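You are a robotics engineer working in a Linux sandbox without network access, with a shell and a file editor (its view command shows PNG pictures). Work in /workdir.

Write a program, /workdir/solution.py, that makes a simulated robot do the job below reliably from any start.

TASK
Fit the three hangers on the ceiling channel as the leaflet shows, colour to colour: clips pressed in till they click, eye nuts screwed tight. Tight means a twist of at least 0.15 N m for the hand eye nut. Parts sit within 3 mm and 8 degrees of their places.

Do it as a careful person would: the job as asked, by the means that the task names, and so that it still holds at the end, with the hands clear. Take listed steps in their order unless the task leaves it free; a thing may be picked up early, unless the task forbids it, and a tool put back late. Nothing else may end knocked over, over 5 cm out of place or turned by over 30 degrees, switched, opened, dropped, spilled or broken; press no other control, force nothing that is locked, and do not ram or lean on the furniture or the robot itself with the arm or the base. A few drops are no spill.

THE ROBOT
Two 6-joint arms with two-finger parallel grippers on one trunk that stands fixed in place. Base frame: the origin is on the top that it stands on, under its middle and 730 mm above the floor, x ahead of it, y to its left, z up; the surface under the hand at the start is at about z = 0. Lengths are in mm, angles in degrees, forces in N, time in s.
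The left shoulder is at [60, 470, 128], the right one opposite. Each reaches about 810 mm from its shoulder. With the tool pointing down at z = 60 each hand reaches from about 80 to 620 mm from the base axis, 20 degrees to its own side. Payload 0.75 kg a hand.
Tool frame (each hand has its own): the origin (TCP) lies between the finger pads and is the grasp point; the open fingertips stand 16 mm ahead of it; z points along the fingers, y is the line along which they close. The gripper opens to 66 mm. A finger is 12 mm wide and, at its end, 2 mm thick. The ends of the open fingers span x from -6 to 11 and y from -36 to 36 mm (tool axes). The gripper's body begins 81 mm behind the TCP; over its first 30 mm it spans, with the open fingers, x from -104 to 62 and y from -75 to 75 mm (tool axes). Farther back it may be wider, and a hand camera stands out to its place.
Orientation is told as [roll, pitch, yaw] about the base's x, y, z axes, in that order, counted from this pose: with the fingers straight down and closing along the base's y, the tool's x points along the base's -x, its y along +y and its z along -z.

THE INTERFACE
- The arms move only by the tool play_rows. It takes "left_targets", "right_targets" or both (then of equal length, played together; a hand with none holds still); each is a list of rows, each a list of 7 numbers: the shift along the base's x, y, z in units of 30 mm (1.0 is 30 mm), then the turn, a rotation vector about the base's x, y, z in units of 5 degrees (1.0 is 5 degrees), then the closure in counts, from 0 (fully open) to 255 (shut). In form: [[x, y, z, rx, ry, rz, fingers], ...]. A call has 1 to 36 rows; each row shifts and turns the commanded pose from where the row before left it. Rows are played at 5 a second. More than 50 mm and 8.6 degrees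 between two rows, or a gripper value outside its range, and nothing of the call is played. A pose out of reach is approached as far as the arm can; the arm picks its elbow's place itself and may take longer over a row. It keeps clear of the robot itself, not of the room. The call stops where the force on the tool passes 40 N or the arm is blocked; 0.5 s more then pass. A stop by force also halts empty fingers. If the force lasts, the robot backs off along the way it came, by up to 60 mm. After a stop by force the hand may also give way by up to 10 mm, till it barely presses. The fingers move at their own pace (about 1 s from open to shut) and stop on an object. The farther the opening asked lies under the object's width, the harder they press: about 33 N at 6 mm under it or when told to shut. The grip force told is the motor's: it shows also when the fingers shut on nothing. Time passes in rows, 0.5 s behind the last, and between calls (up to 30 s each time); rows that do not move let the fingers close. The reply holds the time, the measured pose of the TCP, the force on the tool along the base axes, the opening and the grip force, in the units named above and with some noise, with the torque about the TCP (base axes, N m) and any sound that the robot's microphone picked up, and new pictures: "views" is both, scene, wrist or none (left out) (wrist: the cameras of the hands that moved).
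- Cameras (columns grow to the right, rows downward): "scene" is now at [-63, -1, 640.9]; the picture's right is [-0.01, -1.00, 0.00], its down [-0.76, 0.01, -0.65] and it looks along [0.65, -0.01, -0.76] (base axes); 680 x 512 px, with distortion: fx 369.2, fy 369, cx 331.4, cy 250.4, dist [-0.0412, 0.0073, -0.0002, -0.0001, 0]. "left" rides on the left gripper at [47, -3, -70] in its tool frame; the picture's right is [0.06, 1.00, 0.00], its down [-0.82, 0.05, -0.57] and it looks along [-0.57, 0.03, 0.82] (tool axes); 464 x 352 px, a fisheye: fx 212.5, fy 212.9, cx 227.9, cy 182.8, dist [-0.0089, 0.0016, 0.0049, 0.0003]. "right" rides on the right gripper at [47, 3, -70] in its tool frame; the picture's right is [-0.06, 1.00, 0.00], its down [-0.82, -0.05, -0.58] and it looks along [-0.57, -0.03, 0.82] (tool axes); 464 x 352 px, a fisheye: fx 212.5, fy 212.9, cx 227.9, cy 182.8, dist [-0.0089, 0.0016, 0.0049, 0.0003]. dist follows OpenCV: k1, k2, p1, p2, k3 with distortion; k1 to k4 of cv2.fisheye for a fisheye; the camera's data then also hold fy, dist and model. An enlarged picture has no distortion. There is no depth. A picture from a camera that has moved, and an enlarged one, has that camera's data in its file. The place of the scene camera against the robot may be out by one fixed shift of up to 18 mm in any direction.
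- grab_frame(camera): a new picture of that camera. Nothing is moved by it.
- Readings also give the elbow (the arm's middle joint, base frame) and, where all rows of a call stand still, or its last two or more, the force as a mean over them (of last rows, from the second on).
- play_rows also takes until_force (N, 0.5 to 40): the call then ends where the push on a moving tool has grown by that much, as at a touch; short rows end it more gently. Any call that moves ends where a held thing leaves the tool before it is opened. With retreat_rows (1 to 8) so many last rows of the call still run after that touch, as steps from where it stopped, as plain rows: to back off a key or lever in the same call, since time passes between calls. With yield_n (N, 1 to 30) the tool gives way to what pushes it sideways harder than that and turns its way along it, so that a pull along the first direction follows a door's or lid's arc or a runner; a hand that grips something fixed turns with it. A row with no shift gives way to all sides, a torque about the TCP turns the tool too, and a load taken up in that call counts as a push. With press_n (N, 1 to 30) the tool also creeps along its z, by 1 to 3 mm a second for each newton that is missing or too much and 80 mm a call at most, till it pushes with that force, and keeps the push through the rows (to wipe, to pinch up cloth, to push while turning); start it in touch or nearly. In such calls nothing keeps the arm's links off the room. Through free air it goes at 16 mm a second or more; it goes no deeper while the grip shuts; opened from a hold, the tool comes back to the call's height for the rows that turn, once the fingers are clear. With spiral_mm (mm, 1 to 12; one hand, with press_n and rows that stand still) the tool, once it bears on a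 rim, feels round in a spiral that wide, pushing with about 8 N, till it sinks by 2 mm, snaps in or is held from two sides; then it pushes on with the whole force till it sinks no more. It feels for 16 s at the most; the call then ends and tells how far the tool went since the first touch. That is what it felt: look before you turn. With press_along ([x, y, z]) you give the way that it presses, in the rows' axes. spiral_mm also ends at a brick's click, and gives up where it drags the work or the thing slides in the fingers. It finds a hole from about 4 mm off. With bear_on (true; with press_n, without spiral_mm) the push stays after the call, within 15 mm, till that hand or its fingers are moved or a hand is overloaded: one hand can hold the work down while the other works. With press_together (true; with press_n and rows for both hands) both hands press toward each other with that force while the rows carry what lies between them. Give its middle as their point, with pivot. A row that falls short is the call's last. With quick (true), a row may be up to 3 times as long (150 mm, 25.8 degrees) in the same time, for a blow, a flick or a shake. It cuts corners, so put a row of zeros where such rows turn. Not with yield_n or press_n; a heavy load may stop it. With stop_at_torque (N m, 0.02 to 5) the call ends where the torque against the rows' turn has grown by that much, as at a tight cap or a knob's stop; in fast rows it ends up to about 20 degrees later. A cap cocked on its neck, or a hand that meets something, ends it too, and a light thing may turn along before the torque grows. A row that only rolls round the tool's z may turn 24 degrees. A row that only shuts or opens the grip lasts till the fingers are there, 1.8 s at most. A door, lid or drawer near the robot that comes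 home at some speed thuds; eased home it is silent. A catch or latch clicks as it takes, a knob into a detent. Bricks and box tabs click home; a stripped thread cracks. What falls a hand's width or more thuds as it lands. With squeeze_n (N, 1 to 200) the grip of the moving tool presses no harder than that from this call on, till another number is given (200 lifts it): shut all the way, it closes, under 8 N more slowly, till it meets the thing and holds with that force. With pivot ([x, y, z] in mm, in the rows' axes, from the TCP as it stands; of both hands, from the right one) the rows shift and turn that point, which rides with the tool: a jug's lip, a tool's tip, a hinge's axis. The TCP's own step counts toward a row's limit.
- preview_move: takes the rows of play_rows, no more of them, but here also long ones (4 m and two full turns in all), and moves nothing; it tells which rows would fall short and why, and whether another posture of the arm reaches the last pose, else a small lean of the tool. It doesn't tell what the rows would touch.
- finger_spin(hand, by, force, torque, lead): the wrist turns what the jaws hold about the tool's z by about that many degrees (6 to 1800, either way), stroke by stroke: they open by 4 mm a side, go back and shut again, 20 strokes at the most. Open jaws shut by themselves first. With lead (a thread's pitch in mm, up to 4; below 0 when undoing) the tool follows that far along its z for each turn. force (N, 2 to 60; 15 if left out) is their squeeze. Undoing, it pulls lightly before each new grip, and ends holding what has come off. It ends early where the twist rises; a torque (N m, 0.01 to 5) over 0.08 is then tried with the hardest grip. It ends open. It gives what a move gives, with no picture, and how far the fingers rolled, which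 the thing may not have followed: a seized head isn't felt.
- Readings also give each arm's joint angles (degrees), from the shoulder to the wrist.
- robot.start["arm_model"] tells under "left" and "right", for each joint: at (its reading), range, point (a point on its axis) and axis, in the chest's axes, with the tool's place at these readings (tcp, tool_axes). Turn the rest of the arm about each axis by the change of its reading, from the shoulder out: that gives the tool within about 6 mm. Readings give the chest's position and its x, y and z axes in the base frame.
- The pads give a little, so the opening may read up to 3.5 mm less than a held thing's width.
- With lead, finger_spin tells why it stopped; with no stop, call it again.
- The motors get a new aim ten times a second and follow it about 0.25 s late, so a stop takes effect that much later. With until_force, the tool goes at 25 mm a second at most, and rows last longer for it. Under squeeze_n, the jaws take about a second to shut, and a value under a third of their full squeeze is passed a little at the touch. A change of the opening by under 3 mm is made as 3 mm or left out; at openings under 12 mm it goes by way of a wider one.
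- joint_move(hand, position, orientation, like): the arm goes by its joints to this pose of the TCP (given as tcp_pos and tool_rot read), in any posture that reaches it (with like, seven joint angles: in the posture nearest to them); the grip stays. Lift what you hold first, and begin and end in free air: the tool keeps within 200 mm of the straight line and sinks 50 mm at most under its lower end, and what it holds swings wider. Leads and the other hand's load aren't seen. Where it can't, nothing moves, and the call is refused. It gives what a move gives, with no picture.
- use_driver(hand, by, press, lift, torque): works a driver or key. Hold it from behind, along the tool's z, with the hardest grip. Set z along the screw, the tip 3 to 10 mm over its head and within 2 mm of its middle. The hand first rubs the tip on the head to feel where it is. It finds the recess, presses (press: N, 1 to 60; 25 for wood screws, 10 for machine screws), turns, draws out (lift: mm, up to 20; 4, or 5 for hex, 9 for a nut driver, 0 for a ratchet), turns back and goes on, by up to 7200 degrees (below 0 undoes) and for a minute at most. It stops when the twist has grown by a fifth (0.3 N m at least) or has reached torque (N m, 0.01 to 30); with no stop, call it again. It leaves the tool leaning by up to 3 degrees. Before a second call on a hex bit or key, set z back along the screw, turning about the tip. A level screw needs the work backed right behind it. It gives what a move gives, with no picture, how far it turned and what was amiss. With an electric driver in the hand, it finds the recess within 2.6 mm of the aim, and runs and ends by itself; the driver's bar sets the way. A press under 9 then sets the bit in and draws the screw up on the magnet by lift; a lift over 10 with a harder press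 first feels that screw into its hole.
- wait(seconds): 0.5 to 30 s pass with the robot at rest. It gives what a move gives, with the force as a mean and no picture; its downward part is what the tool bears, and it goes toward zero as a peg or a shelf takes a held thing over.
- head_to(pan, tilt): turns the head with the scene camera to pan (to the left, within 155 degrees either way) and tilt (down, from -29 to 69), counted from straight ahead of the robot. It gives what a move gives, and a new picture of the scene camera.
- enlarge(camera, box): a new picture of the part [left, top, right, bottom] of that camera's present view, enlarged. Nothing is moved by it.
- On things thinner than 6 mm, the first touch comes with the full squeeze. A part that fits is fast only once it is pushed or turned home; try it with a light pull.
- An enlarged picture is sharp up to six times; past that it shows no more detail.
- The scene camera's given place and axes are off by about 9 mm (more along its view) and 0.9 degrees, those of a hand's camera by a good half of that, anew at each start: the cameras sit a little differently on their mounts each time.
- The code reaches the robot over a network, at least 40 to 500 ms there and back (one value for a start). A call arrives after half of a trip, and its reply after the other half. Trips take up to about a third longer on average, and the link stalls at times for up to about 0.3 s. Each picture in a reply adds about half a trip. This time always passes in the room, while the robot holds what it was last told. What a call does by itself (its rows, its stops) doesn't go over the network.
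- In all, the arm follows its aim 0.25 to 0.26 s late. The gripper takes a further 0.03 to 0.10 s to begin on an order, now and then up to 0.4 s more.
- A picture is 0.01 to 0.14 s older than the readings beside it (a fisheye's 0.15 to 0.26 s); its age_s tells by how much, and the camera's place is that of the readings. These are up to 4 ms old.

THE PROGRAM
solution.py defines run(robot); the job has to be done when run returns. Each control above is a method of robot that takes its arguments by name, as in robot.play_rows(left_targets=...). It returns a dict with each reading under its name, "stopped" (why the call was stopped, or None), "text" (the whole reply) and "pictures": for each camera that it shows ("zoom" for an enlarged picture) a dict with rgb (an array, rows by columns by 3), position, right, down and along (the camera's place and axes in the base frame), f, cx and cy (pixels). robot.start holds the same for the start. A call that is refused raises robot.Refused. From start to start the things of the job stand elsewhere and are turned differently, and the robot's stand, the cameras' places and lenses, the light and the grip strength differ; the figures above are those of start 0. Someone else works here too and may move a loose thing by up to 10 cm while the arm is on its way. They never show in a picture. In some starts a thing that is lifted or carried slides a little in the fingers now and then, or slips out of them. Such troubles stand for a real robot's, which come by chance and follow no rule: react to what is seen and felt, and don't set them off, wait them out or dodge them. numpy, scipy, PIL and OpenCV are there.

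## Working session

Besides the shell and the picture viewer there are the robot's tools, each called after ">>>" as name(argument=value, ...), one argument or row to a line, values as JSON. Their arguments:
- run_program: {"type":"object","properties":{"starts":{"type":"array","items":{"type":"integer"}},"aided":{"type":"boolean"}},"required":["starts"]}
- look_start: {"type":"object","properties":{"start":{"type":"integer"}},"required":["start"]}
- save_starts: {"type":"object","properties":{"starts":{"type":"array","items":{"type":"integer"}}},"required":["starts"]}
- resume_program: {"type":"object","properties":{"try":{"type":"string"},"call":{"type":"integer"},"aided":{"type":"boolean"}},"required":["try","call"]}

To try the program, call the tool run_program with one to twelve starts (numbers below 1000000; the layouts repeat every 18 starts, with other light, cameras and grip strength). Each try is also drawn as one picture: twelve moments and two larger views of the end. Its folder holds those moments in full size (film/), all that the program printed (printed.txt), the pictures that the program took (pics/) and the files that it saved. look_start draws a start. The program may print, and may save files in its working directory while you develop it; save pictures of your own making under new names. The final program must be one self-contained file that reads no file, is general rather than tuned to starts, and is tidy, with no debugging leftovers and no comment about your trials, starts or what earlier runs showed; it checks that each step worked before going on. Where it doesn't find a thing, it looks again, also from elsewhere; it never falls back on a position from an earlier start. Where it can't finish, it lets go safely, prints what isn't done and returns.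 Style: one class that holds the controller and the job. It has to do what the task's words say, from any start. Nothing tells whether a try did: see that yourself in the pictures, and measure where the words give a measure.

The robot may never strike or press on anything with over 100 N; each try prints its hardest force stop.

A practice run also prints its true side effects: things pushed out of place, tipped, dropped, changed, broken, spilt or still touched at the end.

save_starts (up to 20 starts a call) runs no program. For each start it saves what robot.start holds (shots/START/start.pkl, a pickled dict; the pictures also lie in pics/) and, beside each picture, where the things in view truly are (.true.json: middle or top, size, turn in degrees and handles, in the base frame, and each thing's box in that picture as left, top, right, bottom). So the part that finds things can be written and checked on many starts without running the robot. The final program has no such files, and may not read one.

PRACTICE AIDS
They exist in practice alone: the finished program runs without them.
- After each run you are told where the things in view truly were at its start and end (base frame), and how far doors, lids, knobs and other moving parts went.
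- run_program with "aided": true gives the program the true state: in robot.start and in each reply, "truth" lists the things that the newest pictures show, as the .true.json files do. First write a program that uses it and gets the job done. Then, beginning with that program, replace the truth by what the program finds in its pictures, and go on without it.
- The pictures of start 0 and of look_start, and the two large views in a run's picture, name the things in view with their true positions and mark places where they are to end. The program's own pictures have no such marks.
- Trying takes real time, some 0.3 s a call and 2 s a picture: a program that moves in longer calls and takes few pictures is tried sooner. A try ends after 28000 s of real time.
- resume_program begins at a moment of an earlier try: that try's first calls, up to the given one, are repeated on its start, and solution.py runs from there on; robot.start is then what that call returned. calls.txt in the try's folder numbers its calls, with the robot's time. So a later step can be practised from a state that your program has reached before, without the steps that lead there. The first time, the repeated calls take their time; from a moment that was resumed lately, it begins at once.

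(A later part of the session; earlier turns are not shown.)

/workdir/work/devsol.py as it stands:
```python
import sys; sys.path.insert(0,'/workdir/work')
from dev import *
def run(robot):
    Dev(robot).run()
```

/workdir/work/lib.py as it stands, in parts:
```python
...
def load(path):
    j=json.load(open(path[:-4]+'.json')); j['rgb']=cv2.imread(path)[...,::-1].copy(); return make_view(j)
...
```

>>> run_program(
  starts=[55,56,57,58,60,61,62,64,65,66],
)

```text
start 55: the program ran to its end; ended at 1511 s after 810 calls; force stops 0; side effects: none; picture: runs/054_start55/film.png
truly, at the start (base frame, mm): rubber damper middle [457.0, -141.0, 28.0], turned 102.0 degrees; rubber damper middle [491.0, -205.0, 28.0], turned -17.0 degrees; rubber damper middle [465.0, 44.0, 28.0], turned -98.0 degrees; hanger clip middle [199.0, -86.0, 36.0], turned 15.0 degrees; hand eye nut middle [204.0, -363.0, 20.0], turned 66.0 degrees; hanger clip middle [418.0, 302.0, 36.0], turned -17.0 degrees; hand eye nut middle [451.0, -430.0, 22.0], turned 158.0 degrees; hanger clip middle [325.0, 156.0, 36.0], turned -132.0 degrees; hand eye nut middle [341.0, -469.0, 22.0], turned 102.0 degrees; orange work t-shirt middle [542.0, 449.0, 44.0], its own corners (two of the hem, then the upper outer ends) [[550.0, 355.0, 4.0], [523.0, 459.0, 2.0], [671.0, 368.0, 12.0], [483.0, 380.0, 1.0]], the middle of its top edge [574.0, 559.0, 4.0], 12% lying open; ceiling channel middle [278.0, -93.0, 24.0], turned -90.0 degrees
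truly, at the end (base frame, mm): rubber damper middle [278.0, 16.0, 52.0], turned 159.0 degrees; rubber damper middle [278.0, -94.0, 52.0], turned -58.0 degrees; rubber damper middle [278.0, -203.0, 52.0], turned -114.0 degrees; hanger clip middle [278.0, 17.0, 46.0], turned 91.0 degrees; hand eye nut middle [278.0, 17.0, 105.0], turned 150.0 degrees; hanger clip middle [278.0, -93.0, 46.0], turned -90.0 degrees; hand eye nut middle [278.0, -93.0, 105.0], turned 10.0 degrees; hanger clip middle [278.0, -203.0, 46.0], turned -90.0 degrees; hand eye nut middle [278.0, -203.0, 105.0], turned 69.0 degrees; orange work t-shirt middle [542.0, 449.0, 44.0], its own corners (two of the hem, then the upper outer ends) [[550.0, 355.0, 4.0], [523.0, 459.0, 2.0], [671.0, 368.0, 12.0], [483.0, 380.0, 1.0]], the middle of its top edge [574.0, 559.0, 4.0], 12% lying open
red nut: the nut has slipped
the nut is out of the fingers
all three hangers are fitted and their nuts are tight

start 56: the program ran to its end; ended at 1470 s after 782 calls; force stops 0; side effects: none; picture: runs/054_start56/film.png
truly, at the start (base frame, mm): rubber damper middle [407.0, -266.0, 28.0], turned 152.0 degrees; rubber damper middle [377.0, 94.0, 28.0], turned -40.0 degrees; rubber damper middle [435.0, 99.0, 28.0], turned -80.0 degrees; hanger clip middle [115.0, 184.0, 29.0], turned 73.0 degrees; hand eye nut middle [220.0, -364.0, 22.0], turned -147.0 degrees; hanger clip middle [437.0, 284.0, 36.0], turned 103.0 degrees; hand eye nut middle [383.0, -358.0, 22.0], turned -75.0 degrees; hanger clip middle [444.0, 157.0, 36.0], turned 28.0 degrees; hand eye nut middle [474.0, -321.0, 22.0], turned -165.0 degrees; orange work t-shirt middle [542.0, 449.0, 44.0], its own corners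 (two of the hem, then the upper outer ends) [[550.0, 355.0, 4.0], [523.0, 459.0, 2.0], [671.0, 368.0, 12.0], [483.0, 380.0, 1.0]], the middle of its top edge [574.0, 559.0, 4.0], 12% lying open
truly, at the end (base frame, mm): rubber damper middle [278.0, 16.0, 52.0], turned -146.0 degrees; rubber damper middle [277.0, -94.0, 52.0], turned -114.0 degrees; rubber damper middle [277.0, -204.0, 52.0], turned -155.0 degrees; hanger clip middle [278.0, 16.0, 46.0], turned 90.0 degrees; hand eye nut middle [278.0, 16.0, 105.0], turned 168.0 degrees; hanger clip middle [278.0, -94.0, 46.0], turned -90.0 degrees; hand eye nut middle [278.0, -204.0, 105.0], turned 129.0 degrees; hanger clip middle [278.0, -204.0, 46.0], turned -90.0 degrees; hand eye nut middle [278.0, -94.0, 105.0], turned -31.0 degrees; orange work t-shirt middle [542.0, 449.0, 44.0], its own corners (two of the hem, then the upper outer ends) [[550.0, 355.0, 4.0], [523.0, 459.0, 2.0], [671.0, 368.0, 12.0], [483.0, 380.0, 1.0]], the middle of its top edge [574.0, 559.0, 4.0], 12% lying open
blue nut: the nut is no longer where it was seen
all three hangers are fitted and their nuts are tight

start 57: the program ran to its end; ended at 1478 s after 681 calls; force stops 0; side effects: none; picture: runs/054_start57/film.png
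truly, at the start (base frame, mm): rubber damper middle [419.0, -141.0, 28.0], turned 61.0 degrees; rubber damper middle [382.0, -235.0, 28.0], turned 75.0 degrees; rubber damper middle [436.0, -63.0, 28.0], turned -15.0 degrees; hanger clip middle [199.0, -44.0, 36.0], turned 32.0 degrees; hand eye nut middle [223.0, -103.0, 22.0], turned -20.0 degrees; hanger clip middle [427.0, 236.0, 36.0], turned -172.0 degrees; hand eye nut middle [390.0, -320.0, 22.0], turned 79.0 degrees; hanger clip middle [447.0, 151.0, 36.0], turned -135.0 degrees; hand eye nut middle [342.0, -366.0, 22.0], turned 112.0 degrees; orange work t-shirt middle [542.0, 449.0, 44.0], its own corners (two of the hem, then the upper outer ends) [[550.0, 355.0, 4.0], [523.0, 459.0, 2.0], [671.0, 368.0, 12.0], [483.0, 380.0, 1.0]], the middle of its top edge [574.0, 559.0, 4.0], 12% lying open; ceiling channel middle [278.0, -93.0, 24.0], turned -90.0 degrees; hanger kit board middle [348.0, -93.0, 14.0], turned -90.0 degrees; hanger leaflet middle [620.0, -93.0, 133.0], turned -90.0 degrees
truly, at the end (base frame, mm): rubber damper middle [278.0, 16.0, 52.0], turned 137.0 degrees; rubber damper middle [278.0, -94.0, 52.0], turned 94.0 degrees; rubber damper middle [277.0, -203.0, 52.0], turned -15.0 degrees; hanger clip middle [278.0, 17.0, 46.0], turned 90.0 degrees; hand eye nut middle [278.0, 17.0, 105.0], turned 13.0 degrees; hanger clip middle [278.0, -93.0, 46.0], turned -90.0 degrees; hand eye nut middle [278.0, -93.0, 105.0], turned 174.0 degrees; hanger clip middle [278.0, -203.0, 46.0], turned -90.0 degrees; hand eye nut middle [278.0, -203.0, 105.0], turned 131.0 degrees; orange work t-shirt middle [542.0, 449.0, 44.0], its own corners (two of the hem, then the upper outer ends) [[550.0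, 355.0, 4.0], [523.0, 459.0, 2.0], [671.0, 368.0, 12.0], [483.0, 380.0, 1.0]], the middle of its top edge [574.0, 559.0, 4.0], 12% lying open
all three hangers are fitted and their nuts are tight

start 58: the program ran to its end; ended at 1483 s after 798 calls; force stops 0; side effects: none; picture: runs/054_start58/film.png
truly, at the start (base frame, mm): rubber damper middle [478.0, -9.0, 28.0], turned -70.0 degrees; rubber damper middle [354.0, -169.0, 28.0], turned -40.0 degrees; rubber damper middle [409.0, 48.0, 28.0], turned 105.0 degrees; hanger clip middle [162.0, 211.0, 21.0], turned 134.0 degrees; hand eye nut middle [179.0, -276.0, 16.0], turned -93.0 degrees; hanger clip middle [368.0, 310.0, 36.0], turned 115.0 degrees; hand eye nut middle [322.0, -403.0, 22.0], turned -166.0 degrees; hanger clip middle [486.0, 205.0, 36.0], turned -87.0 degrees; hand eye nut middle [469.0, -318.0, 22.0], turned 61.0 degrees; orange work t-shirt middle [542.0, 449.0, 44.0], its own corners (two of the hem, then the upper outer ends) [[550.0, 355.0, 4.0], [523.0, 459.0, 2.0], [671.0, 368.0, 12.0], [483.0, 380.0, 1.0]], the middle of its top edge [574.0, 559.0, 4.0], 12% lying open; ceiling channel middle [278.0, -93.0, 24.0], turned -90.0 degrees; hanger kit board middle [348.0, -93.0, 14.0], turned -90.0 degrees
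truly, at the end (base frame, mm): rubber damper middle [278.0, 16.0, 52.0], turned -93.0 degrees; rubber damper middle [278.0, -94.0, 52.0], turned -42.0 degrees; rubber damper middle [278.0, -204.0, 52.0], turned 46.0 degrees; hanger clip middle [278.0, 17.0, 46.0], turned -90.0 degrees; hand eye nut middle [278.0, 17.0, 105.0], turned 169.0 degrees; hanger clip middle [278.0, -93.0, 46.0], turned -91.0 degrees; hand eye nut middle [278.0, -203.0, 105.0], turned -68.0 degrees; hanger clip middle [278.0, -203.0, 46.0], turned -91.0 degrees; hand eye nut middle [278.0, -93.0, 105.0], turned 159.0 degrees; orange work t-shirt middle [542.0, 449.0, 44.0], its own corners (two of the hem, then the upper outer ends) [[550.0, 355.0, 4.0], [523.0, 459.0, 2.0], [671.0, 368.0, 12.0], [483.0, 380.0, 1.0]], the middle of its top edge [574.0, 559.0, 4.0], 12% lying open
all three hangers are fitted and their nuts are tight

start 60: the program ran to its end; ended at 2021 s after 947 calls; force stops 0; side effects: none; picture: runs/054_start60/film.png
truly, at the start (base frame, mm): rubber damper middle [452.0, 66.0, 28.0], turned 53.0 degrees; rubber damper middle [487.0, -234.0, 28.0], turned 147.0 degrees; rubber damper middle [398.0, -134.0, 28.0], turned 130.0 degrees; hanger clip middle [231.0, 142.0, 36.0], turned 70.0 degrees; hand eye nut middle [183.0, -150.0, 17.0], turned -93.0 degrees; hanger clip middle [379.0, 263.0, 36.0], turned -147.0 degrees; hand eye nut middle [345.0, -388.0, 22.0], turned 149.0 degrees; hanger clip middle [306.0, 140.0, 36.0], turned 23.0 degrees; hand eye nut middle [449.0, -368.0, 22.0], turned 44.0 degrees; orange work t-shirt middle [542.0, 449.0, 44.0], its own corners (two of the hem, then the upper outer ends) [[550.0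, 355.0, 4.0], [523.0, 459.0, 2.0], [671.0, 368.0, 12.0], [483.0, 380.0, 1.0]], the middle of its top edge [574.0, 559.0, 4.0], 12% lying open
truly, at the end (base frame, mm): rubber damper middle [278.0, 18.0, 52.0], turned 49.0 degrees; rubber damper middle [278.0, -94.0, 52.0], turned -150.0 degrees; rubber damper middle [277.0, -204.0, 52.0], turned 153.0 degrees; hanger clip middle [278.0, 17.0, 46.0], turned -91.0 degrees; hand eye nut middle [278.0, -203.0, 105.0], turned -23.0 degrees; hanger clip middle [278.0, -93.0, 46.0], turned -90.0 degrees; hand eye nut middle [278.0, 17.0, 105.0], turned 132.0 degrees; hanger clip middle [278.0, -203.0, 46.0], turned -90.0 degrees; hand eye nut middle [278.0, -93.0, 105.0], turned 168.0 degrees; orange work t-shirt middle [542.0, 449.0, 44.0], its own corners (two of the hem, then the upper outer ends) [[550.0, 355.0, 4.0], [523.0, 459.0, 2.0], [671.0, 368.0, 12.0], [483.0, 380.0, 1.0]], the middle of its top edge [574.0, 559.0, 4.0], 12% lying open
blue clip: the clip is no longer where it was seen
green nut: the nut has slipped
the nut is out of the fingers
blue nut: the nut does not show between the fingers as it should
green nut: the nut does not show between the fingers as it should
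blue nut: the nut sits askew in the fingers
drawing back: the nut has slipped
the nut is out of the fingers
all three hangers are fitted and their nuts are tight

start 61: the program ran to its end; ended at 1850 s after 962 calls; force stops 0; side effects: none; picture: runs/054_start61/film.png
truly, at the start (base frame, mm): rubber damper middle [464.0, -11.0, 28.0], turned -178.0 degrees; rubber damper middle [378.0, 109.0, 28.0], turned -174.0 degrees; rubber damper middle [434.0, -244.0, 28.0], turned -102.0 degrees; hanger clip middle [209.0, 76.0, 36.0], turned 91.0 degrees; hand eye nut middle [213.0, -274.0, 22.0], turned 153.0 degrees; hanger clip middle [456.0, 224.0, 36.0], turned 60.0 degrees; hand eye nut middle [453.0, -413.0, 22.0], turned -35.0 degrees; hanger clip middle [389.0, 213.0, 36.0], turned -69.0 degrees; hand eye nut middle [393.0, -363.0, 22.0], turned -90.0 degrees; orange work t-shirt middle [542.0, 449.0, 44.0], its own corners (two of the hem, then the upper outer ends) [[550.0, 355.0, 4.0], [523.0, 459.0, 2.0], [671.0, 368.0, 12.0], [483.0, 380.0, 1.0]], the middle of its top edge [574.0, 559.0, 4.0], 12% lying open; ceiling channel middle [278.0, -93.0, 24.0], turned -90.0 degrees; hanger kit board middle [348.0, -93.0, 14.0], turned -90.0 degrees
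truly, at the end (base frame, mm): rubber damper middle [278.0, 16.0, 52.0], turned -118.0 degrees; rubber damper middle [278.0, -93.0, 52.0], turned 164.0 degrees; rubber damper middle [277.0, -204.0, 52.0], turned -80.0 degrees; hanger clip middle [278.0, 17.0, 46.0], turned 89.0 degrees; hand eye nut middle [278.0, 17.0, 105.0], turned 171.0 degrees; hanger clip middle [278.0, -93.0, 46.0], turned 90.0 degrees; hand eye nut middle [278.0, -93.0, 105.0], turned 157.0 degrees; hanger clip middle [278.0, -203.0, 46.0], turned -90.0 degrees; hand eye nut middle [278.0, -203.0, 105.0], turned -74.0 degrees; orange work t-shirt middle [542.0, 449.0, 44.0], its own corners (two of the hem, then the upper outer ends) [[550.0, 355.0, 4.0], [523.0, 459.0, 2.0], [671.0, 368.0, 12.0], [483.0, 380.0, 1.0]], the middle of its top edge [574.0, 559.0, 4.0], 12% lying open
green clip: the clip has slipped
blue clip: the clip is no longer where it was seen
green clip: the clip has slipped
the clip is out of the fingers
blue clip: the arm does not get where it is sent
drawing back: the arm does not get where it is sent
blue nut: the nut does not show between the fingers as it should
all three hangers are fitted and their nuts are tight

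start 62: the program ran to its end; ended at 2400 s after 1213 calls; force stops 0; side effects: none; picture: runs/054_start62/film.png
truly, at the start (base frame, mm): rubber damper middle [340.0, 27.0, 28.0], turned -174.0 degrees; rubber damper middle [432.0, -25.0, 28.0], turned -77.0 degrees; rubber damper middle [361.0, 76.0, 28.0], turned 44.0 degrees; hanger clip middle [266.0, 140.0, 36.0], turned 134.0 degrees; hand eye nut middle [244.0, -315.0, 26.0], turned 26.0 degrees; hanger clip middle [433.0, 280.0, 36.0], turned -75.0 degrees; hand eye nut middle [302.0, -411.0, 22.0], turned -82.0 degrees; hanger clip middle [484.0, 179.0, 36.0], turned 43.0 degrees; hand eye nut middle [364.0, -445.0, 22.0], turned -71.0 degrees; orange work t-shirt middle [542.0, 449.0, 44.0], its own corners (two of the hem, then the upper outer ends) [[550.0, 355.0, 4.0], [523.0, 459.0, 2.0], [671.0, 368.0, 12.0], [483.0, 380.0, 1.0]], the middle of its top edge [574.0, 559.0, 4.0], 12% lying open; ceiling channel middle [278.0, -93.0, 24.0], turned -90.0 degrees; hanger kit board middle [348.0, -93.0, 14.0], turned -90.0 degrees
truly, at the end (base frame, mm): rubber damper middle [278.0, 19.0, 62.0], turned 172.0 degrees; rubber damper middle [278.0, -91.0, 58.0], turned -60.0 degrees; rubber damper middle [278.0, -201.0, 54.0], turned -24.0 degrees; hanger clip middle [278.0, 20.0, 56.0], turned -90.0 degrees; hand eye nut middle [278.0, -92.0, 111.0], turned -24.0 degrees; hanger clip middle [278.0, -90.0, 52.0], turned -90.0 degrees; hand eye nut middle [278.0, -202.0, 107.0], turned -22.0 degrees; hanger clip middle [278.0, -200.0, 48.0], turned 90.0 degrees; hand eye nut middle [414.0, -133.0, 55.0], turned 180.0 degrees; orange work t-shirt middle [542.0, 449.0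, 44.0], its own corners (two of the hem, then the upper outer ends) [[550.0, 355.0, 4.0], [523.0, 459.0, 2.0], [671.0, 368.0, 12.0], [483.0, 380.0, 1.0]], the middle of its top edge [574.0, 559.0, 4.0], 12% lying open
green nut: the nut sits askew in the fingers
red nut: the nut does not show between the fingers as it should
green nut: the nut has slipped
the nut is out of the fingers
green nut: the nut sits askew in the fingers
green nut: the nut does not go on
green nut: the nut does not show between the fingers as it should
green nut: the nut does not show between the fingers as it should
green nut: the green hanger does not look as it should
stopping: not every nut could be fitted
not done: green nut

start 64: the program ran to its end; ended at 1608 s after 789 calls; force stops 0; side effects: none; picture: runs/054_start64/film.png
truly, at the start (base frame, mm): rubber damper middle [432.0, 61.0, 28.0], turned -62.0 degrees; rubber damper middle [350.0, 89.0, 28.0], turned -130.0 degrees; rubber damper middle [351.0, -16.0, 28.0], turned 45.0 degrees; hanger clip middle [229.0, 147.0, 36.0], turned 137.0 degrees; hand eye nut middle [206.0, -221.0, 21.0], turned -72.0 degrees; hanger clip middle [454.0, 238.0, 36.0], turned -70.0 degrees; hand eye nut middle [336.0, -297.0, 22.0], turned 18.0 degrees; hanger clip middle [336.0, 196.0, 36.0], turned -166.0 degrees; hand eye nut middle [410.0, -489.0, 22.0], turned 86.0 degrees; orange work t-shirt middle [542.0, 449.0, 44.0], its own corners (two of the hem, then the upper outer ends) [[550.0, 355.0, 4.0], [523.0, 459.0, 2.0], [671.0, 368.0, 12.0], [483.0, 380.0, 1.0]], the middle of its top edge [574.0, 559.0, 4.0], 12% lying open; ceiling channel middle [278.0, -93.0, 24.0], turned -90.0 degrees; hanger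 kit board middle [348.0, -93.0, 14.0], turned -90.0 degrees; hanger leaflet middle [626.0, -108.0, 133.0], turned -90.0 degrees
truly, at the end (base frame, mm): rubber damper middle [278.0, 16.0, 52.0], turned -62.0 degrees; rubber damper middle [277.0, -94.0, 52.0], turned 87.0 degrees; rubber damper middle [277.0, -203.0, 52.0], turned 31.0 degrees; hanger clip middle [278.0, 17.0, 46.0], turned 90.0 degrees; hand eye nut middle [278.0, 17.0, 105.0], turned -21.0 degrees; hanger clip middle [278.0, -93.0, 46.0], turned 90.0 degrees; hand eye nut middle [278.0, -93.0, 105.0], turned 139.0 degrees; hanger clip middle [278.0, -203.0, 46.0], turned 90.0 degrees; hand eye nut middle [278.0, -203.0, 105.0], turned -14.0 degrees; orange work t-shirt middle [542.0, 449.0, 44.0], its own corners (two of the hem, then the upper outer ends) [[550.0, 355.0, 4.0], [523.0, 459.0, 2.0], [671.0, 368.0, 12.0], [483.0, 380.0, 1.0]], the middle of its top edge [574.0, 559.0, 4.0], 12% lying open
green clip: the clip has slipped
red clip: the clip is no longer where it was seen
blue damper: the damper has slipped
the damper is out of the fingers
all three hangers are fitted and their nuts are tight

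start 65: the program ran to its end; ended at 1774 s after 833 calls; force stops 0; side effects: none; picture: runs/054_start65/film.png
truly, at the start (base frame, mm): rubber damper middle [344.0, -226.0, 28.0], turned 42.0 degrees; rubber damper middle [410.0, 163.0, 28.0], turned -53.0 degrees; rubber damper middle [447.0, 66.0, 28.0], turned -19.0 degrees; hanger clip middle [219.0, 133.0, 36.0], turned -30.0 degrees; hand eye nut middle [288.0, -328.0, 22.0], turned 1.0 degrees; hanger clip middle [430.0, 310.0, 36.0], turned 47.0 degrees; hand eye nut middle [423.0, -418.0, 22.0], turned 172.0 degrees; hanger clip middle [495.0, 210.0, 36.0], turned 20.0 degrees; hand eye nut middle [334.0, -318.0, 22.0], turned -83.0 degrees; orange work t-shirt middle [542.0, 499.0, 44.0], its own corners (two of the hem, then the upper outer ends) [[550.0, 405.0, 4.0], [523.0, 509.0, 2.0], [671.0, 418.0, 12.0], [483.0, 430.0, 1.0]], the middle of its top edge [574.0, 609.0, 4.0], 12% lying open; ceiling channel middle [278.0, -43.0, 24.0], turned -90.0 degrees
truly, at the end (base frame, mm): rubber damper middle [279.0, 68.0, 52.0], turned 84.0 degrees; rubber damper middle [278.0, -43.0, 52.0], turned -23.0 degrees; rubber damper middle [277.0, -153.0, 52.0], turned -33.0 degrees; hanger clip middle [278.0, 67.0, 46.0], turned 90.0 degrees; hand eye nut middle [278.0, -153.0, 105.0], turned -54.0 degrees; hanger clip middle [278.0, -43.0, 46.0], turned -90.0 degrees; hand eye nut middle [278.0, 67.0, 105.0], turned -132.0 degrees; hanger clip middle [278.0, -153.0, 46.0], turned -90.0 degrees; hand eye nut middle [278.0, -43.0, 105.0], turned -166.0 degrees; orange work t-shirt middle [542.0, 499.0, 44.0], its own corners (two of the hem, then the upper outer ends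) [[550.0, 405.0, 4.0], [523.0, 509.0, 2.0], [671.0, 418.0, 12.0], [483.0, 430.0, 1.0]], the middle of its top edge [574.0, 609.0, 4.0], 12% lying open
blue damper: the blue hanger does not look as it should
green nut: the nut has slipped
the nut is out of the fingers
all three hangers are fitted and their nuts are tight

start 66: the program ran to its end; ended at 1712 s after 897 calls; force stops 0; side effects: none; picture: runs/054_start66/film.png
truly, at the start (base frame, mm): rubber damper middle [408.0, 88.0, 28.0], turned -166.0 degrees; rubber damper middle [337.0, -87.0, 28.0], turned -17.0 degrees; rubber damper middle [421.0, 6.0, 28.0], turned -33.0 degrees; hanger clip middle [162.0, 82.0, 29.0], turned 108.0 degrees; hand eye nut middle [180.0, -205.0, 17.0], turned 108.0 degrees; hanger clip middle [455.0, 245.0, 36.0], turned -130.0 degrees; hand eye nut middle [349.0, -340.0, 22.0], turned -2.0 degrees; hanger clip middle [353.0, 172.0, 36.0], turned 79.0 degrees; hand eye nut middle [380.0, -479.0, 22.0], turned 69.0 degrees; orange work t-shirt middle [542.0, 449.0, 44.0], its own corners (two of the hem, then the upper outer ends) [[550.0, 355.0, 4.0], [523.0, 459.0, 2.0], [671.0, 368.0, 12.0], [483.0, 380.0, 1.0]], the middle of its top edge [574.0, 559.0, 4.0], 12% lying open; hanger kit board middle [348.0, -93.0, 14.0], turned -90.0 degrees; ceiling channel middle [278.0, -93.0, 24.0], turned -90.0 degrees; hanger leaflet middle [620.0, -93.0, 133.0], turned -90.0 degrees
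truly, at the end (base frame, mm): rubber damper middle [278.0, 17.0, 52.0], turned -176.0 degrees; rubber damper middle [278.0, -94.0, 52.0], turned -17.0 degrees; rubber damper middle [277.0, -203.0, 52.0], turned 179.0 degrees; hanger clip middle [278.0, 16.0, 46.0], turned 90.0 degrees; hand eye nut middle [278.0, 16.0, 105.0], turned 164.0 degrees; hanger clip middle [278.0, -94.0, 46.0], turned -90.0 degrees; hand eye nut middle [278.0, -94.0, 105.0], turned -43.0 degrees; hanger clip middle [278.0, -204.0, 46.0], turned 89.0 degrees; hand eye nut middle [278.0, -204.0, 105.0], turned -9.0 degrees; orange work t-shirt middle [542.0, 449.0, 44.0], its own corners (two of the hem, then the upper outer ends) [[550.0, 355.0, 4.0], [523.0, 459.0, 2.0], [671.0, 368.0, 12.0], [483.0, 380.0, 1.0]], the middle of its top edge [574.0, 559.0, 4.0], 12% lying open
red clip: the clip has slipped
the clip is out of the fingers
red damper: the damper has slipped
the damper is out of the fingers
blue nut: the nut sits askew in the fingers
red nut: the nut has slipped
the nut is out of the fingers
all three hangers are fitted and their nuts are tight
```

```bash
cd /workdir; cp solution.py work/good_054.py; cp -r src work/src_054; ls runs/054_start62 runs/054_start62/film; ls runs/054_start62/pics | wc -l; cat runs/054_start62/printed.txt | tail -20; python3 - <<'EOF'
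from PIL import Image
im=Image.open('runs/054_start55/film.png'); print(im.size)
EOF
```

```text
runs/054_start62:
calls.txt
film
film.png
pics
printed.txt
solution.py

runs/054_start62/film:
00_0s.png
01_76s.png
02_138s.png
03_214s.png
04_342s.png
05_525s.png
06_848s.png
07_1045s.png
08_1290s.png
09_1594s.png
10_1969s.png
11_2400s.png
460
green nut: the nut sits askew in the fingers
red nut: the nut does not show between the fingers as it should
green nut: the nut has slipped
the nut is out of the fingers
green nut: the nut sits askew in the fingers
green nut: the nut does not go on
green nut: the nut does not show between the fingers as it should
green nut: the nut does not show between the fingers as it should
green nut: the green hanger does not look as it should
stopping: not every nut could be fitted
not done: green nut
(1280, 1000)
```

View /workdir/runs/054_start62/film.png

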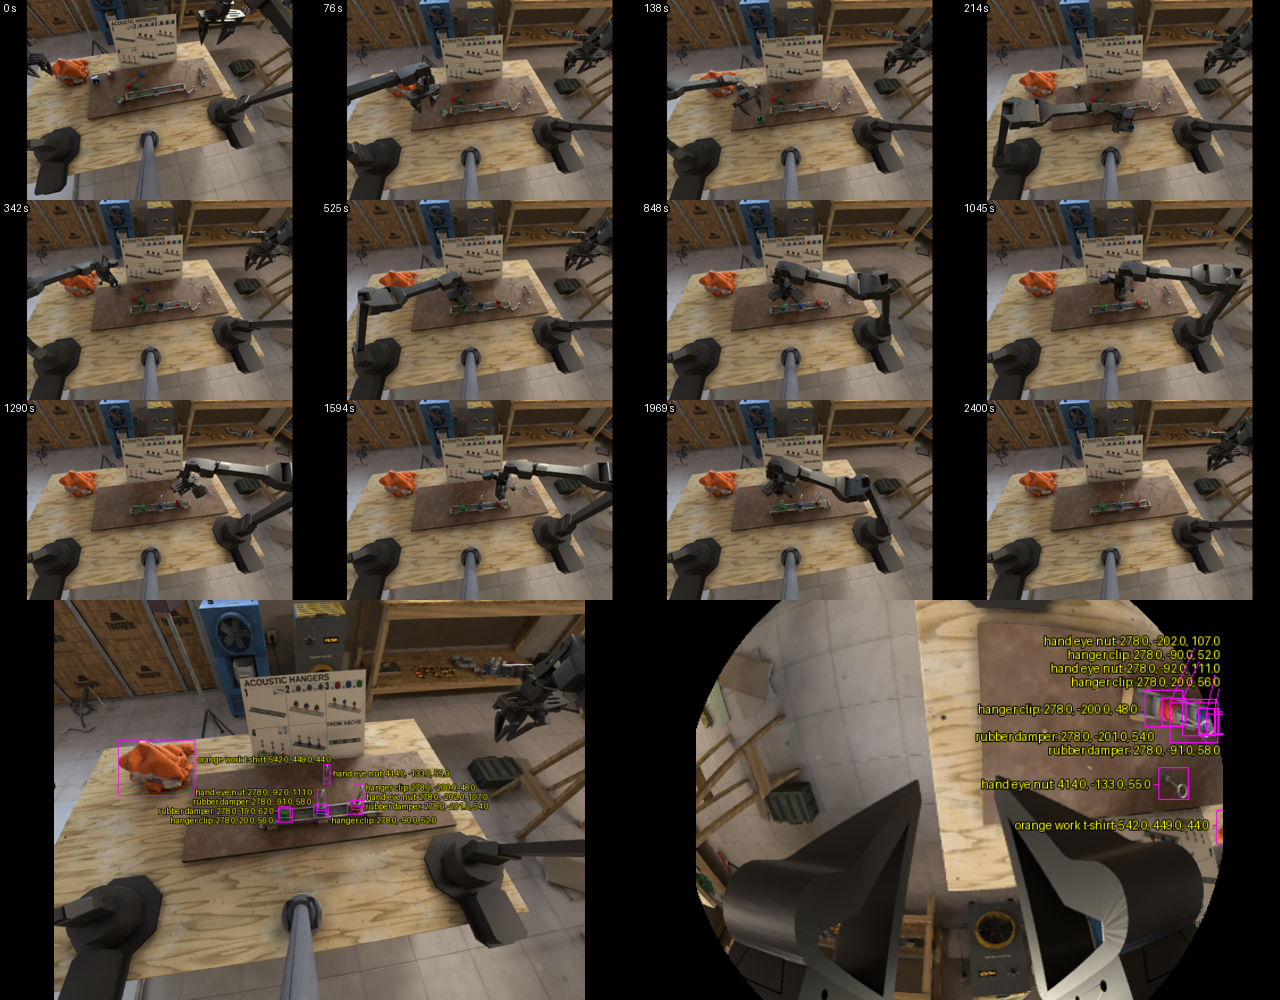

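```bash
cd /workdir && python3 - <<'EOF'
import glob,json,numpy as np
calls=[l.split() for l in open('runs/054_start62/calls.txt') if l[0].isdigit()]
pc=[c for c in calls if c[3] in('enlarge','grab_frame','head_to')]
P=sorted(glob.glob('runs/054_start62/pics/*.png'))[3:]
print(len(pc),len(P),P[:3],json.load(open(P[-1][:-4]+'.json')).keys())
out=[]
for c,p in zip(pc,P):
    j=json.load(open(p[:-4]+'.json'))
    if 'zoom' in p and j['position'][2]<400 and float(c[1])>700: out.append('%s c%s t%s %s'%(p.split('/')[-1][:4],c[0],c[1],np.round(j['position']).astype(int).tolist()))
print('\n'.join(out))
EOF
```

```text
227 227 ['runs/054_start62/pics/006_scene.png', 'runs/054_start62/pics/007_zoom.png', 'runs/054_start62/pics/008_zoom.png'] dict_keys(['position', 'right', 'down', 'along', 'f', 'cx', 'cy', 'age_s'])
154_ c374 t739.4 [117, -170, 140]
166_ c379 t767.9 [260, -95, 149]
167_ c380 t768.7 [260, -95, 149]
189_ c391 t797.6 [416, 238, 140]
203_ c403 t819.3 [115, -51, 122]
217_ c408 t826.3 [137, -145, 142]
229_ c420 t849.0 [57, -211, 83]
241_ c447 t893.9 [98, -188, 139]
253_ c464 t926.4 [260, -206, 148]
254_ c465 t926.7 [260, -206, 148]
283_ c488 t981.6 [375, 56, 162]
299_ c565 t1128.9 [294, 26, 193]
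300_ c570 t1138.2 [294, 26, 193]
315_ c571 t1139.0 [320, 36, 181]
322_ c582 t1156.9 [418, -68, 163]
334_ c596 t1182.3 [280, -106, 196]
335_ c606 t1203.8 [280, -106, 196]
351_ c607 t1204.3 [279, -139, 186]
357_ c619 t1226.1 [331, 114, 155]
369_ c631 t1252.9 [132, -44, 134]
382_ c656 t1295.0 [142, -139, 144]
393_ c677 t1333.1 [268, -216, 195]
394_ c678 t1333.4 [268, -216, 195]
412_ c679 t1333.8 [247, -243, 184]
426_ c703 t1387.6 [250, -334, 152]
437_ c705 t1388.3 [45, -165, 73]
450_ c710 t1427.0 [142, -209, 184]
455_ c721 t1457.0 [172, -199, 182]
468_ c733 t1476.2 [289, 29, 237]
469_ c734 t1477.2 [289, 29, 237]
497_ c746 t1504.0 [290, 31, 228]
524_ c850 t1708.0 [368, -98, 198]
538_ c863 t1739.8 [288, -79, 232]
539_ c864 t1740.6 [288, -79, 232]
618_ c890 t1782.9 [230, -68, 256]
624_ c907 t1816.1 [265, -417, 148]
635_ c909 t1816.7 [292, -347, 143]
650_ c911 t1817.4 [305, -336, 151]
661_ c916 t1836.0 [425, -358, 76]
674_ c929 t1865.2 [370, -269, 198]
686_ c931 t1867.2 [292, -192, 234]
687_ c962 t1920.1 [292, -192, 234]
713_ c964 t1922.1 [293, -191, 233]
743_ c1015 t2019.0 [86, -278, 180]
768_ c1073 t2123.9 [231, -152, 158]
780_ c1075 t2124.6 [45, -161, 73]
792_ c1081 t2148.5 [95, -141, 180]
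804_ c1092 t2167.6 [289, -192, 234]
805_ c1093 t2168.9 [290, -192, 234]
879_ c1094 t2169.7 [231, -184, 253]
886_ c1122 t2219.9 [350, -443, 154]
900_ c1140 t2252.8 [332, -368, 78]
911_ c1142 t2253.5 [439, -366, 196]
924_ c1144 t2254.2 [290, 30, 235]
925_ c1148 t2272.8 [290, 30, 235]
953_ c1160 t2299.6 [290, 33, 229]
979_ c1209 t2384.2 [364, -102, 199]
992_ c1211 t2384.9 [289, 32, 235]
993_ c1212 t2385.2 [289, 32, 235]
```

```bash
cd /workdir && python3 - <<'EOF'
import glob,json,numpy as np,cv2
calls={int(l.split()[0]):l.split() for l in open('runs/054_start62/calls.txt') if l[0].isdigit()}
P=sorted(glob.glob('runs/054_start62/pics/*.png'),key=lambda p:int(p.split('/')[-1].split('_')[0]))
print([p.split('/')[-1] for p in P[:8]],[p.split('/')[-1] for p in P[-3:]])
pc=[c for c in calls.values() if c[3] in('enlarge','grab_frame','head_to')]
T=[]
for c,p in zip(pc,P[3:]):
    j=json.load(open(p[:-4]+'.json'))
    if 'zoom' in p and j['position'][2]<400 and float(c[1])>800 and abs(j['position'][0]-290)<25 and j['position'][1]>0 and j['position'][2]>215:
        im=cv2.resize(cv2.imread(p),(320,320)); cv2.putText(im,'c%s t%s'%(c[0],c[1]),(5,20),0,0.6,(0,255,255),2); T.append(im); print(p[-13:],c[:2])
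while len(T)%4: T.append(T[0]*0)
cv2.imwrite('work/a.png',np.vstack([np.hstack(T[i:i+4]) for i in range(0,len(T),4)]))
EOF
```

```text
['000_scene.png', '000_left.png', '000_right.png', '006_scene.png', '007_zoom.png', '008_zoom.png', '009_zoom.png', '010_zoom.png'] ['1277_zoom.png', '1278_zoom.png', '1279_zoom.png']
/468_zoom.png ['420', '849.0']
/469_zoom.png ['421', '849.8']
/497_zoom.png ['448', '895.0']
/924_zoom.png ['863', '1739.8']
/925_zoom.png ['864', '1740.6']
/953_zoom.png ['891', '1784.1']
/992_zoom.png ['930', '1866.4']
/993_zoom.png ['931', '1867.2']
1026_zoom.png ['963', '1921.3']
1027_zoom.png ['964', '1922.1']
1091_zoom.png ['1027', '2045.5']
1092_zoom.png ['1028', '2046.3']
1119_zoom.png ['1054', '2090.4']
1158_zoom.png ['1093', '2168.9']
1159_zoom.png ['1094', '2169.7']
1188_zoom.png ['1122', '2219.9']
1228_zoom.png ['1161', '2301.0']
1229_zoom.png ['1162', '2301.8']
1257_zoom.png ['1190', '2351.5']
1258_zoom.png ['1191', '2352.3']
```

View /workdir/work/a.png

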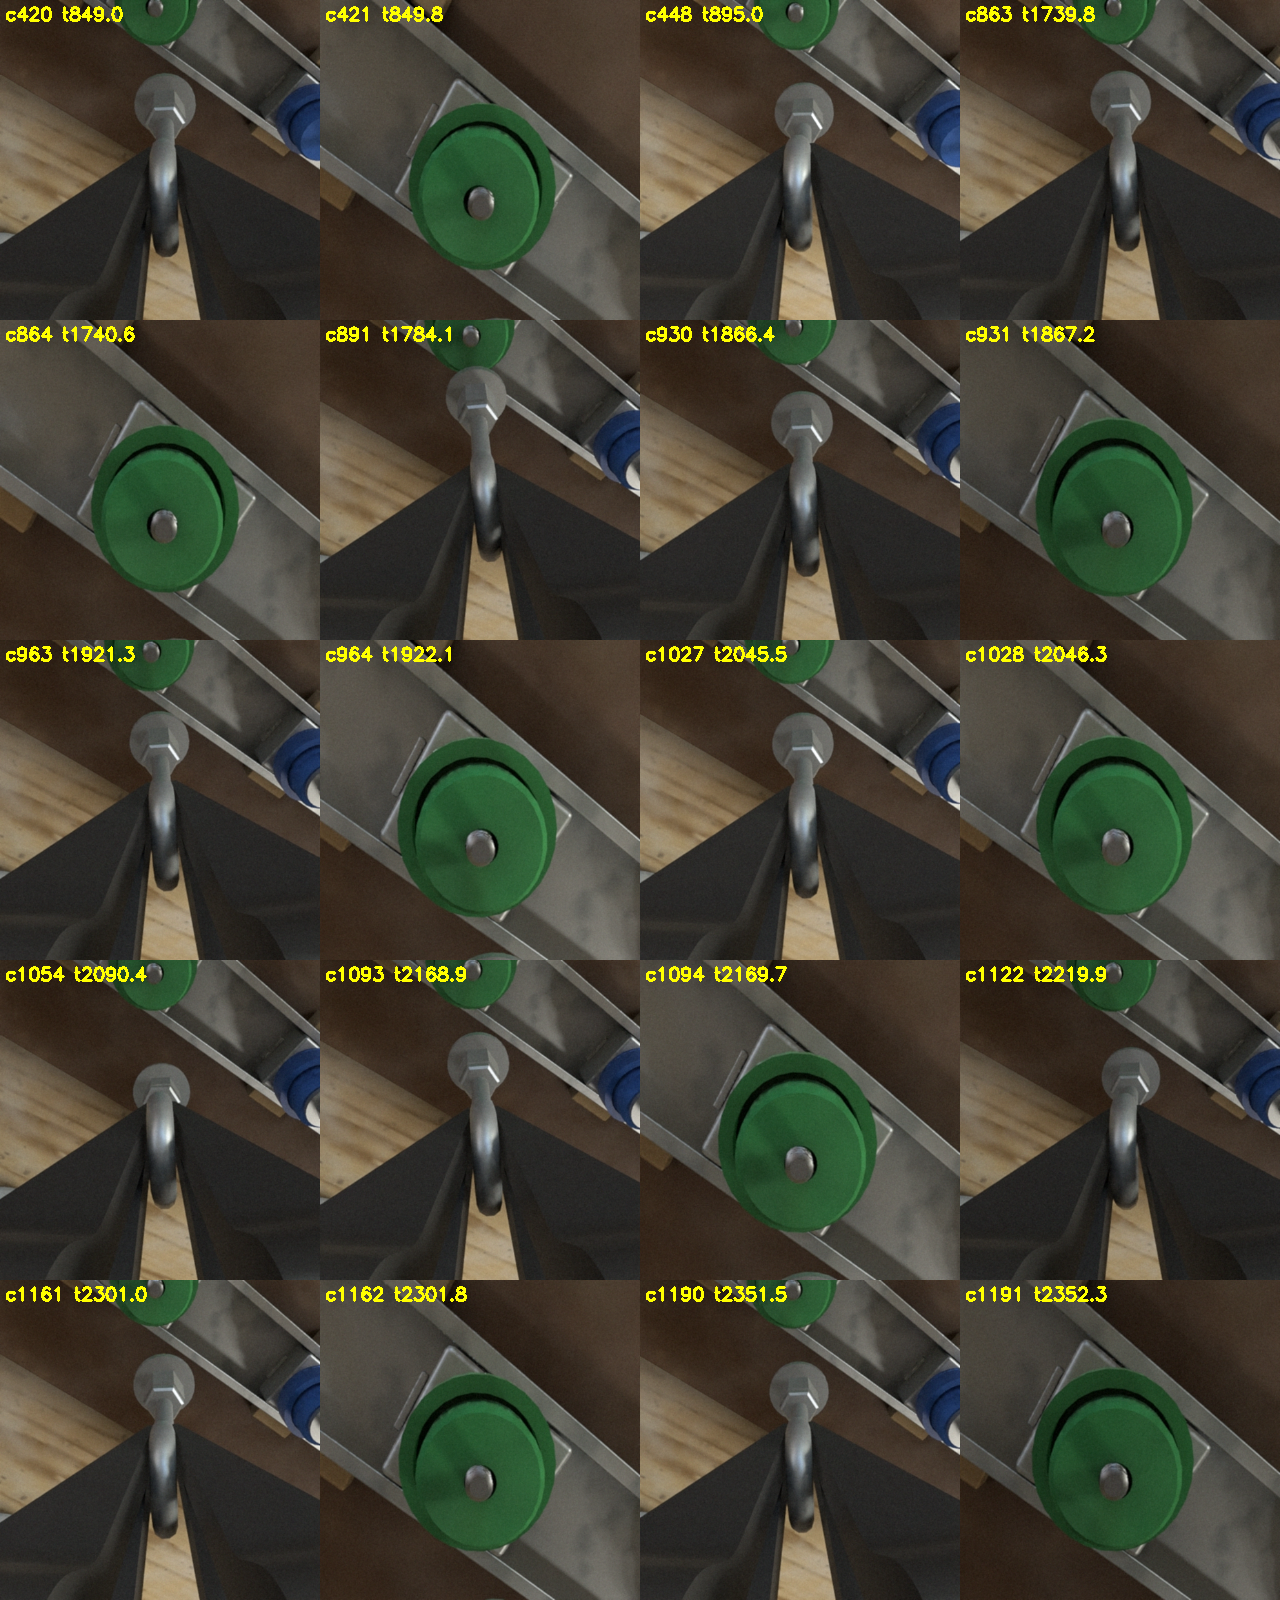

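```bash
cd /workdir && cp work/devsol.py solution.py && ls -d runs/*/log.txt | cut -d_ -f1 | uniq -c | tr '\n' ' '; sed -n '864,892p' runs/054_start62/calls.txt | awk '{printf "%s:%s ",$1,$2}'
```

```text
      1 runs/014       1 runs/015       1 runs/016       1 runs/017       1 runs/018       1 runs/019       1 runs/020       1 runs/021       3 runs/022       2 runs/024       2 runs/025       1 runs/026       1 runs/027       2 runs/028       4 runs/029       1 runs/030       1 runs/031       8 runs/032       1 runs/033       8 runs/034       8 runs/035       2 runs/036      10 runs/037       6 runs/039       1 runs/040       1 runs/041       1 runs/042       1 runs/043       1 runs/045       1 runs/046       1 runs/047       1 runs/050       1 runs/051      12 runs/052       4 runs/053 864:1740.6 865:1742.9 866:1745.6 867:1748.4 868:1749.5 869:1750.6 870:1751.7 871:1754.5 872:1755.6 873:1756.7 874:1759.4 875:1760.6 876:1761.7 877:1764.4 878:1765.5 879:1766.7 880:1767.8 881:1770.5 882:1771.6 883:1772.8 884:1775.5 885:1776.6 886:1777.7 887:1778.8 888:1780.6 889:1782.7 890:1782.9 891:1784.1 892:1785.6 
```

>>> run_program(
  starts=[62,60],
  aided=true,
)

```text
start 62: the program ran to its end; ended at 1978 s after 985 calls; force stops 0; side effects: none; picture: runs/055_start62/film.png
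truly, at the start (base frame, mm): rubber damper middle [340.0, 27.0, 28.0], turned -174.0 degrees; rubber damper middle [432.0, -25.0, 28.0], turned -77.0 degrees; rubber damper middle [361.0, 76.0, 28.0], turned 44.0 degrees; hanger clip middle [266.0, 140.0, 36.0], turned 134.0 degrees; hand eye nut middle [244.0, -315.0, 26.0], turned 26.0 degrees; hanger clip middle [433.0, 280.0, 36.0], turned -75.0 degrees; hand eye nut middle [302.0, -411.0, 22.0], turned -82.0 degrees; hanger clip middle [484.0, 179.0, 36.0], turned 43.0 degrees; hand eye nut middle [364.0, -445.0, 22.0], turned -71.0 degrees; orange work t-shirt middle [542.0, 449.0, 44.0], its own corners (two of the hem, then the upper outer ends) [[550.0, 355.0, 4.0], [523.0, 459.0, 2.0], [671.0, 368.0, 12.0], [483.0, 380.0, 1.0]], the middle of its top edge [574.0, 559.0, 4.0], 12% lying open; ceiling channel middle [278.0, -93.0, 24.0], turned -90.0 degrees; hanger kit board middle [348.0, -93.0, 14.0], turned -90.0 degrees
truly, at the end (base frame, mm): rubber damper middle [278.0, 17.0, 52.0], turned -175.0 degrees; rubber damper middle [278.0, -94.0, 52.0], turned -73.0 degrees; rubber damper middle [277.0, -204.0, 52.0], turned -22.0 degrees; hanger clip middle [278.0, 16.0, 46.0], turned -90.0 degrees; hand eye nut middle [278.0, 16.0, 105.0], turned -9.0 degrees; hanger clip middle [278.0, -94.0, 46.0], turned -90.0 degrees; hand eye nut middle [278.0, -204.0, 105.0], turned -50.0 degrees; hanger clip middle [278.0, -204.0, 46.0], turned 90.0 degrees; hand eye nut middle [278.0, -94.0, 105.0], turned -25.0 degrees; orange work t-shirt middle [542.0, 449.0, 44.0], its own corners (two of the hem, then the upper outer ends) [[550.0, 355.0, 4.0], [523.0, 459.0, 2.0], [671.0, 368.0, 12.0], [483.0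, 380.0, 1.0]], the middle of its top edge [574.0, 559.0, 4.0], 12% lying open
blue nut: the nut has slipped
the nut is out of the fingers
red nut: the nut has slipped
the nut is out of the fingers
blue nut: the nut has slipped
the nut is out of the fingers
red nut: the nut sits askew in the fingers
blue nut: the nut has slipped
the nut is out of the fingers
all three hangers are fitted and their nuts are tight

start 60: the program ran to its end; ended at 1893 s after 919 calls; force stops 0; side effects: none; picture: runs/055_start60/film.png
truly, at the start (base frame, mm): rubber damper middle [452.0, 66.0, 28.0], turned 53.0 degrees; rubber damper middle [487.0, -234.0, 28.0], turned 147.0 degrees; rubber damper middle [398.0, -134.0, 28.0], turned 130.0 degrees; hanger clip middle [231.0, 142.0, 36.0], turned 70.0 degrees; hand eye nut middle [183.0, -150.0, 17.0], turned -93.0 degrees; hanger clip middle [379.0, 263.0, 36.0], turned -147.0 degrees; hand eye nut middle [345.0, -388.0, 22.0], turned 149.0 degrees; hanger clip middle [306.0, 140.0, 36.0], turned 23.0 degrees; hand eye nut middle [449.0, -368.0, 22.0], turned 44.0 degrees; orange work t-shirt middle [542.0, 449.0, 44.0], its own corners (two of the hem, then the upper outer ends) [[550.0, 355.0, 4.0], [523.0, 459.0, 2.0], [671.0, 368.0, 12.0], [483.0, 380.0, 1.0]], the middle of its top edge [574.0, 559.0, 4.0], 12% lying open
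truly, at the end (base frame, mm): rubber damper middle [279.0, 17.0, 52.0], turned 21.0 degrees; rubber damper middle [278.0, -93.0, 52.0], turned -167.0 degrees; rubber damper middle [278.0, -203.0, 52.0], turned 131.0 degrees; hanger clip middle [278.0, 17.0, 46.0], turned -90.0 degrees; hand eye nut middle [278.0, -93.0, 105.0], turned 156.0 degrees; hanger clip middle [278.0, -93.0, 46.0], turned 90.0 degrees; hand eye nut middle [278.0, -203.0, 105.0], turned 164.0 degrees; hanger clip middle [278.0, -203.0, 46.0], turned 90.0 degrees; hand eye nut middle [278.0, 17.0, 105.0], turned 158.0 degrees; orange work t-shirt middle [542.0, 449.0, 44.0], its own corners (two of the hem, then the upper outer ends) [[550.0, 355.0, 4.0], [523.0, 459.0, 2.0], [671.0, 368.0, 12.0], [483.0, 380.0, 1.0]], the middle of its top edge [574.0, 559.0, 4.0], 12% lying open
blue clip: the clip has slipped
the clip is out of the fingers
red clip: the clip is no longer where it was seen
green nut: the nut does not show between the fingers as it should
all three hangers are fitted and their nuts are tight
```

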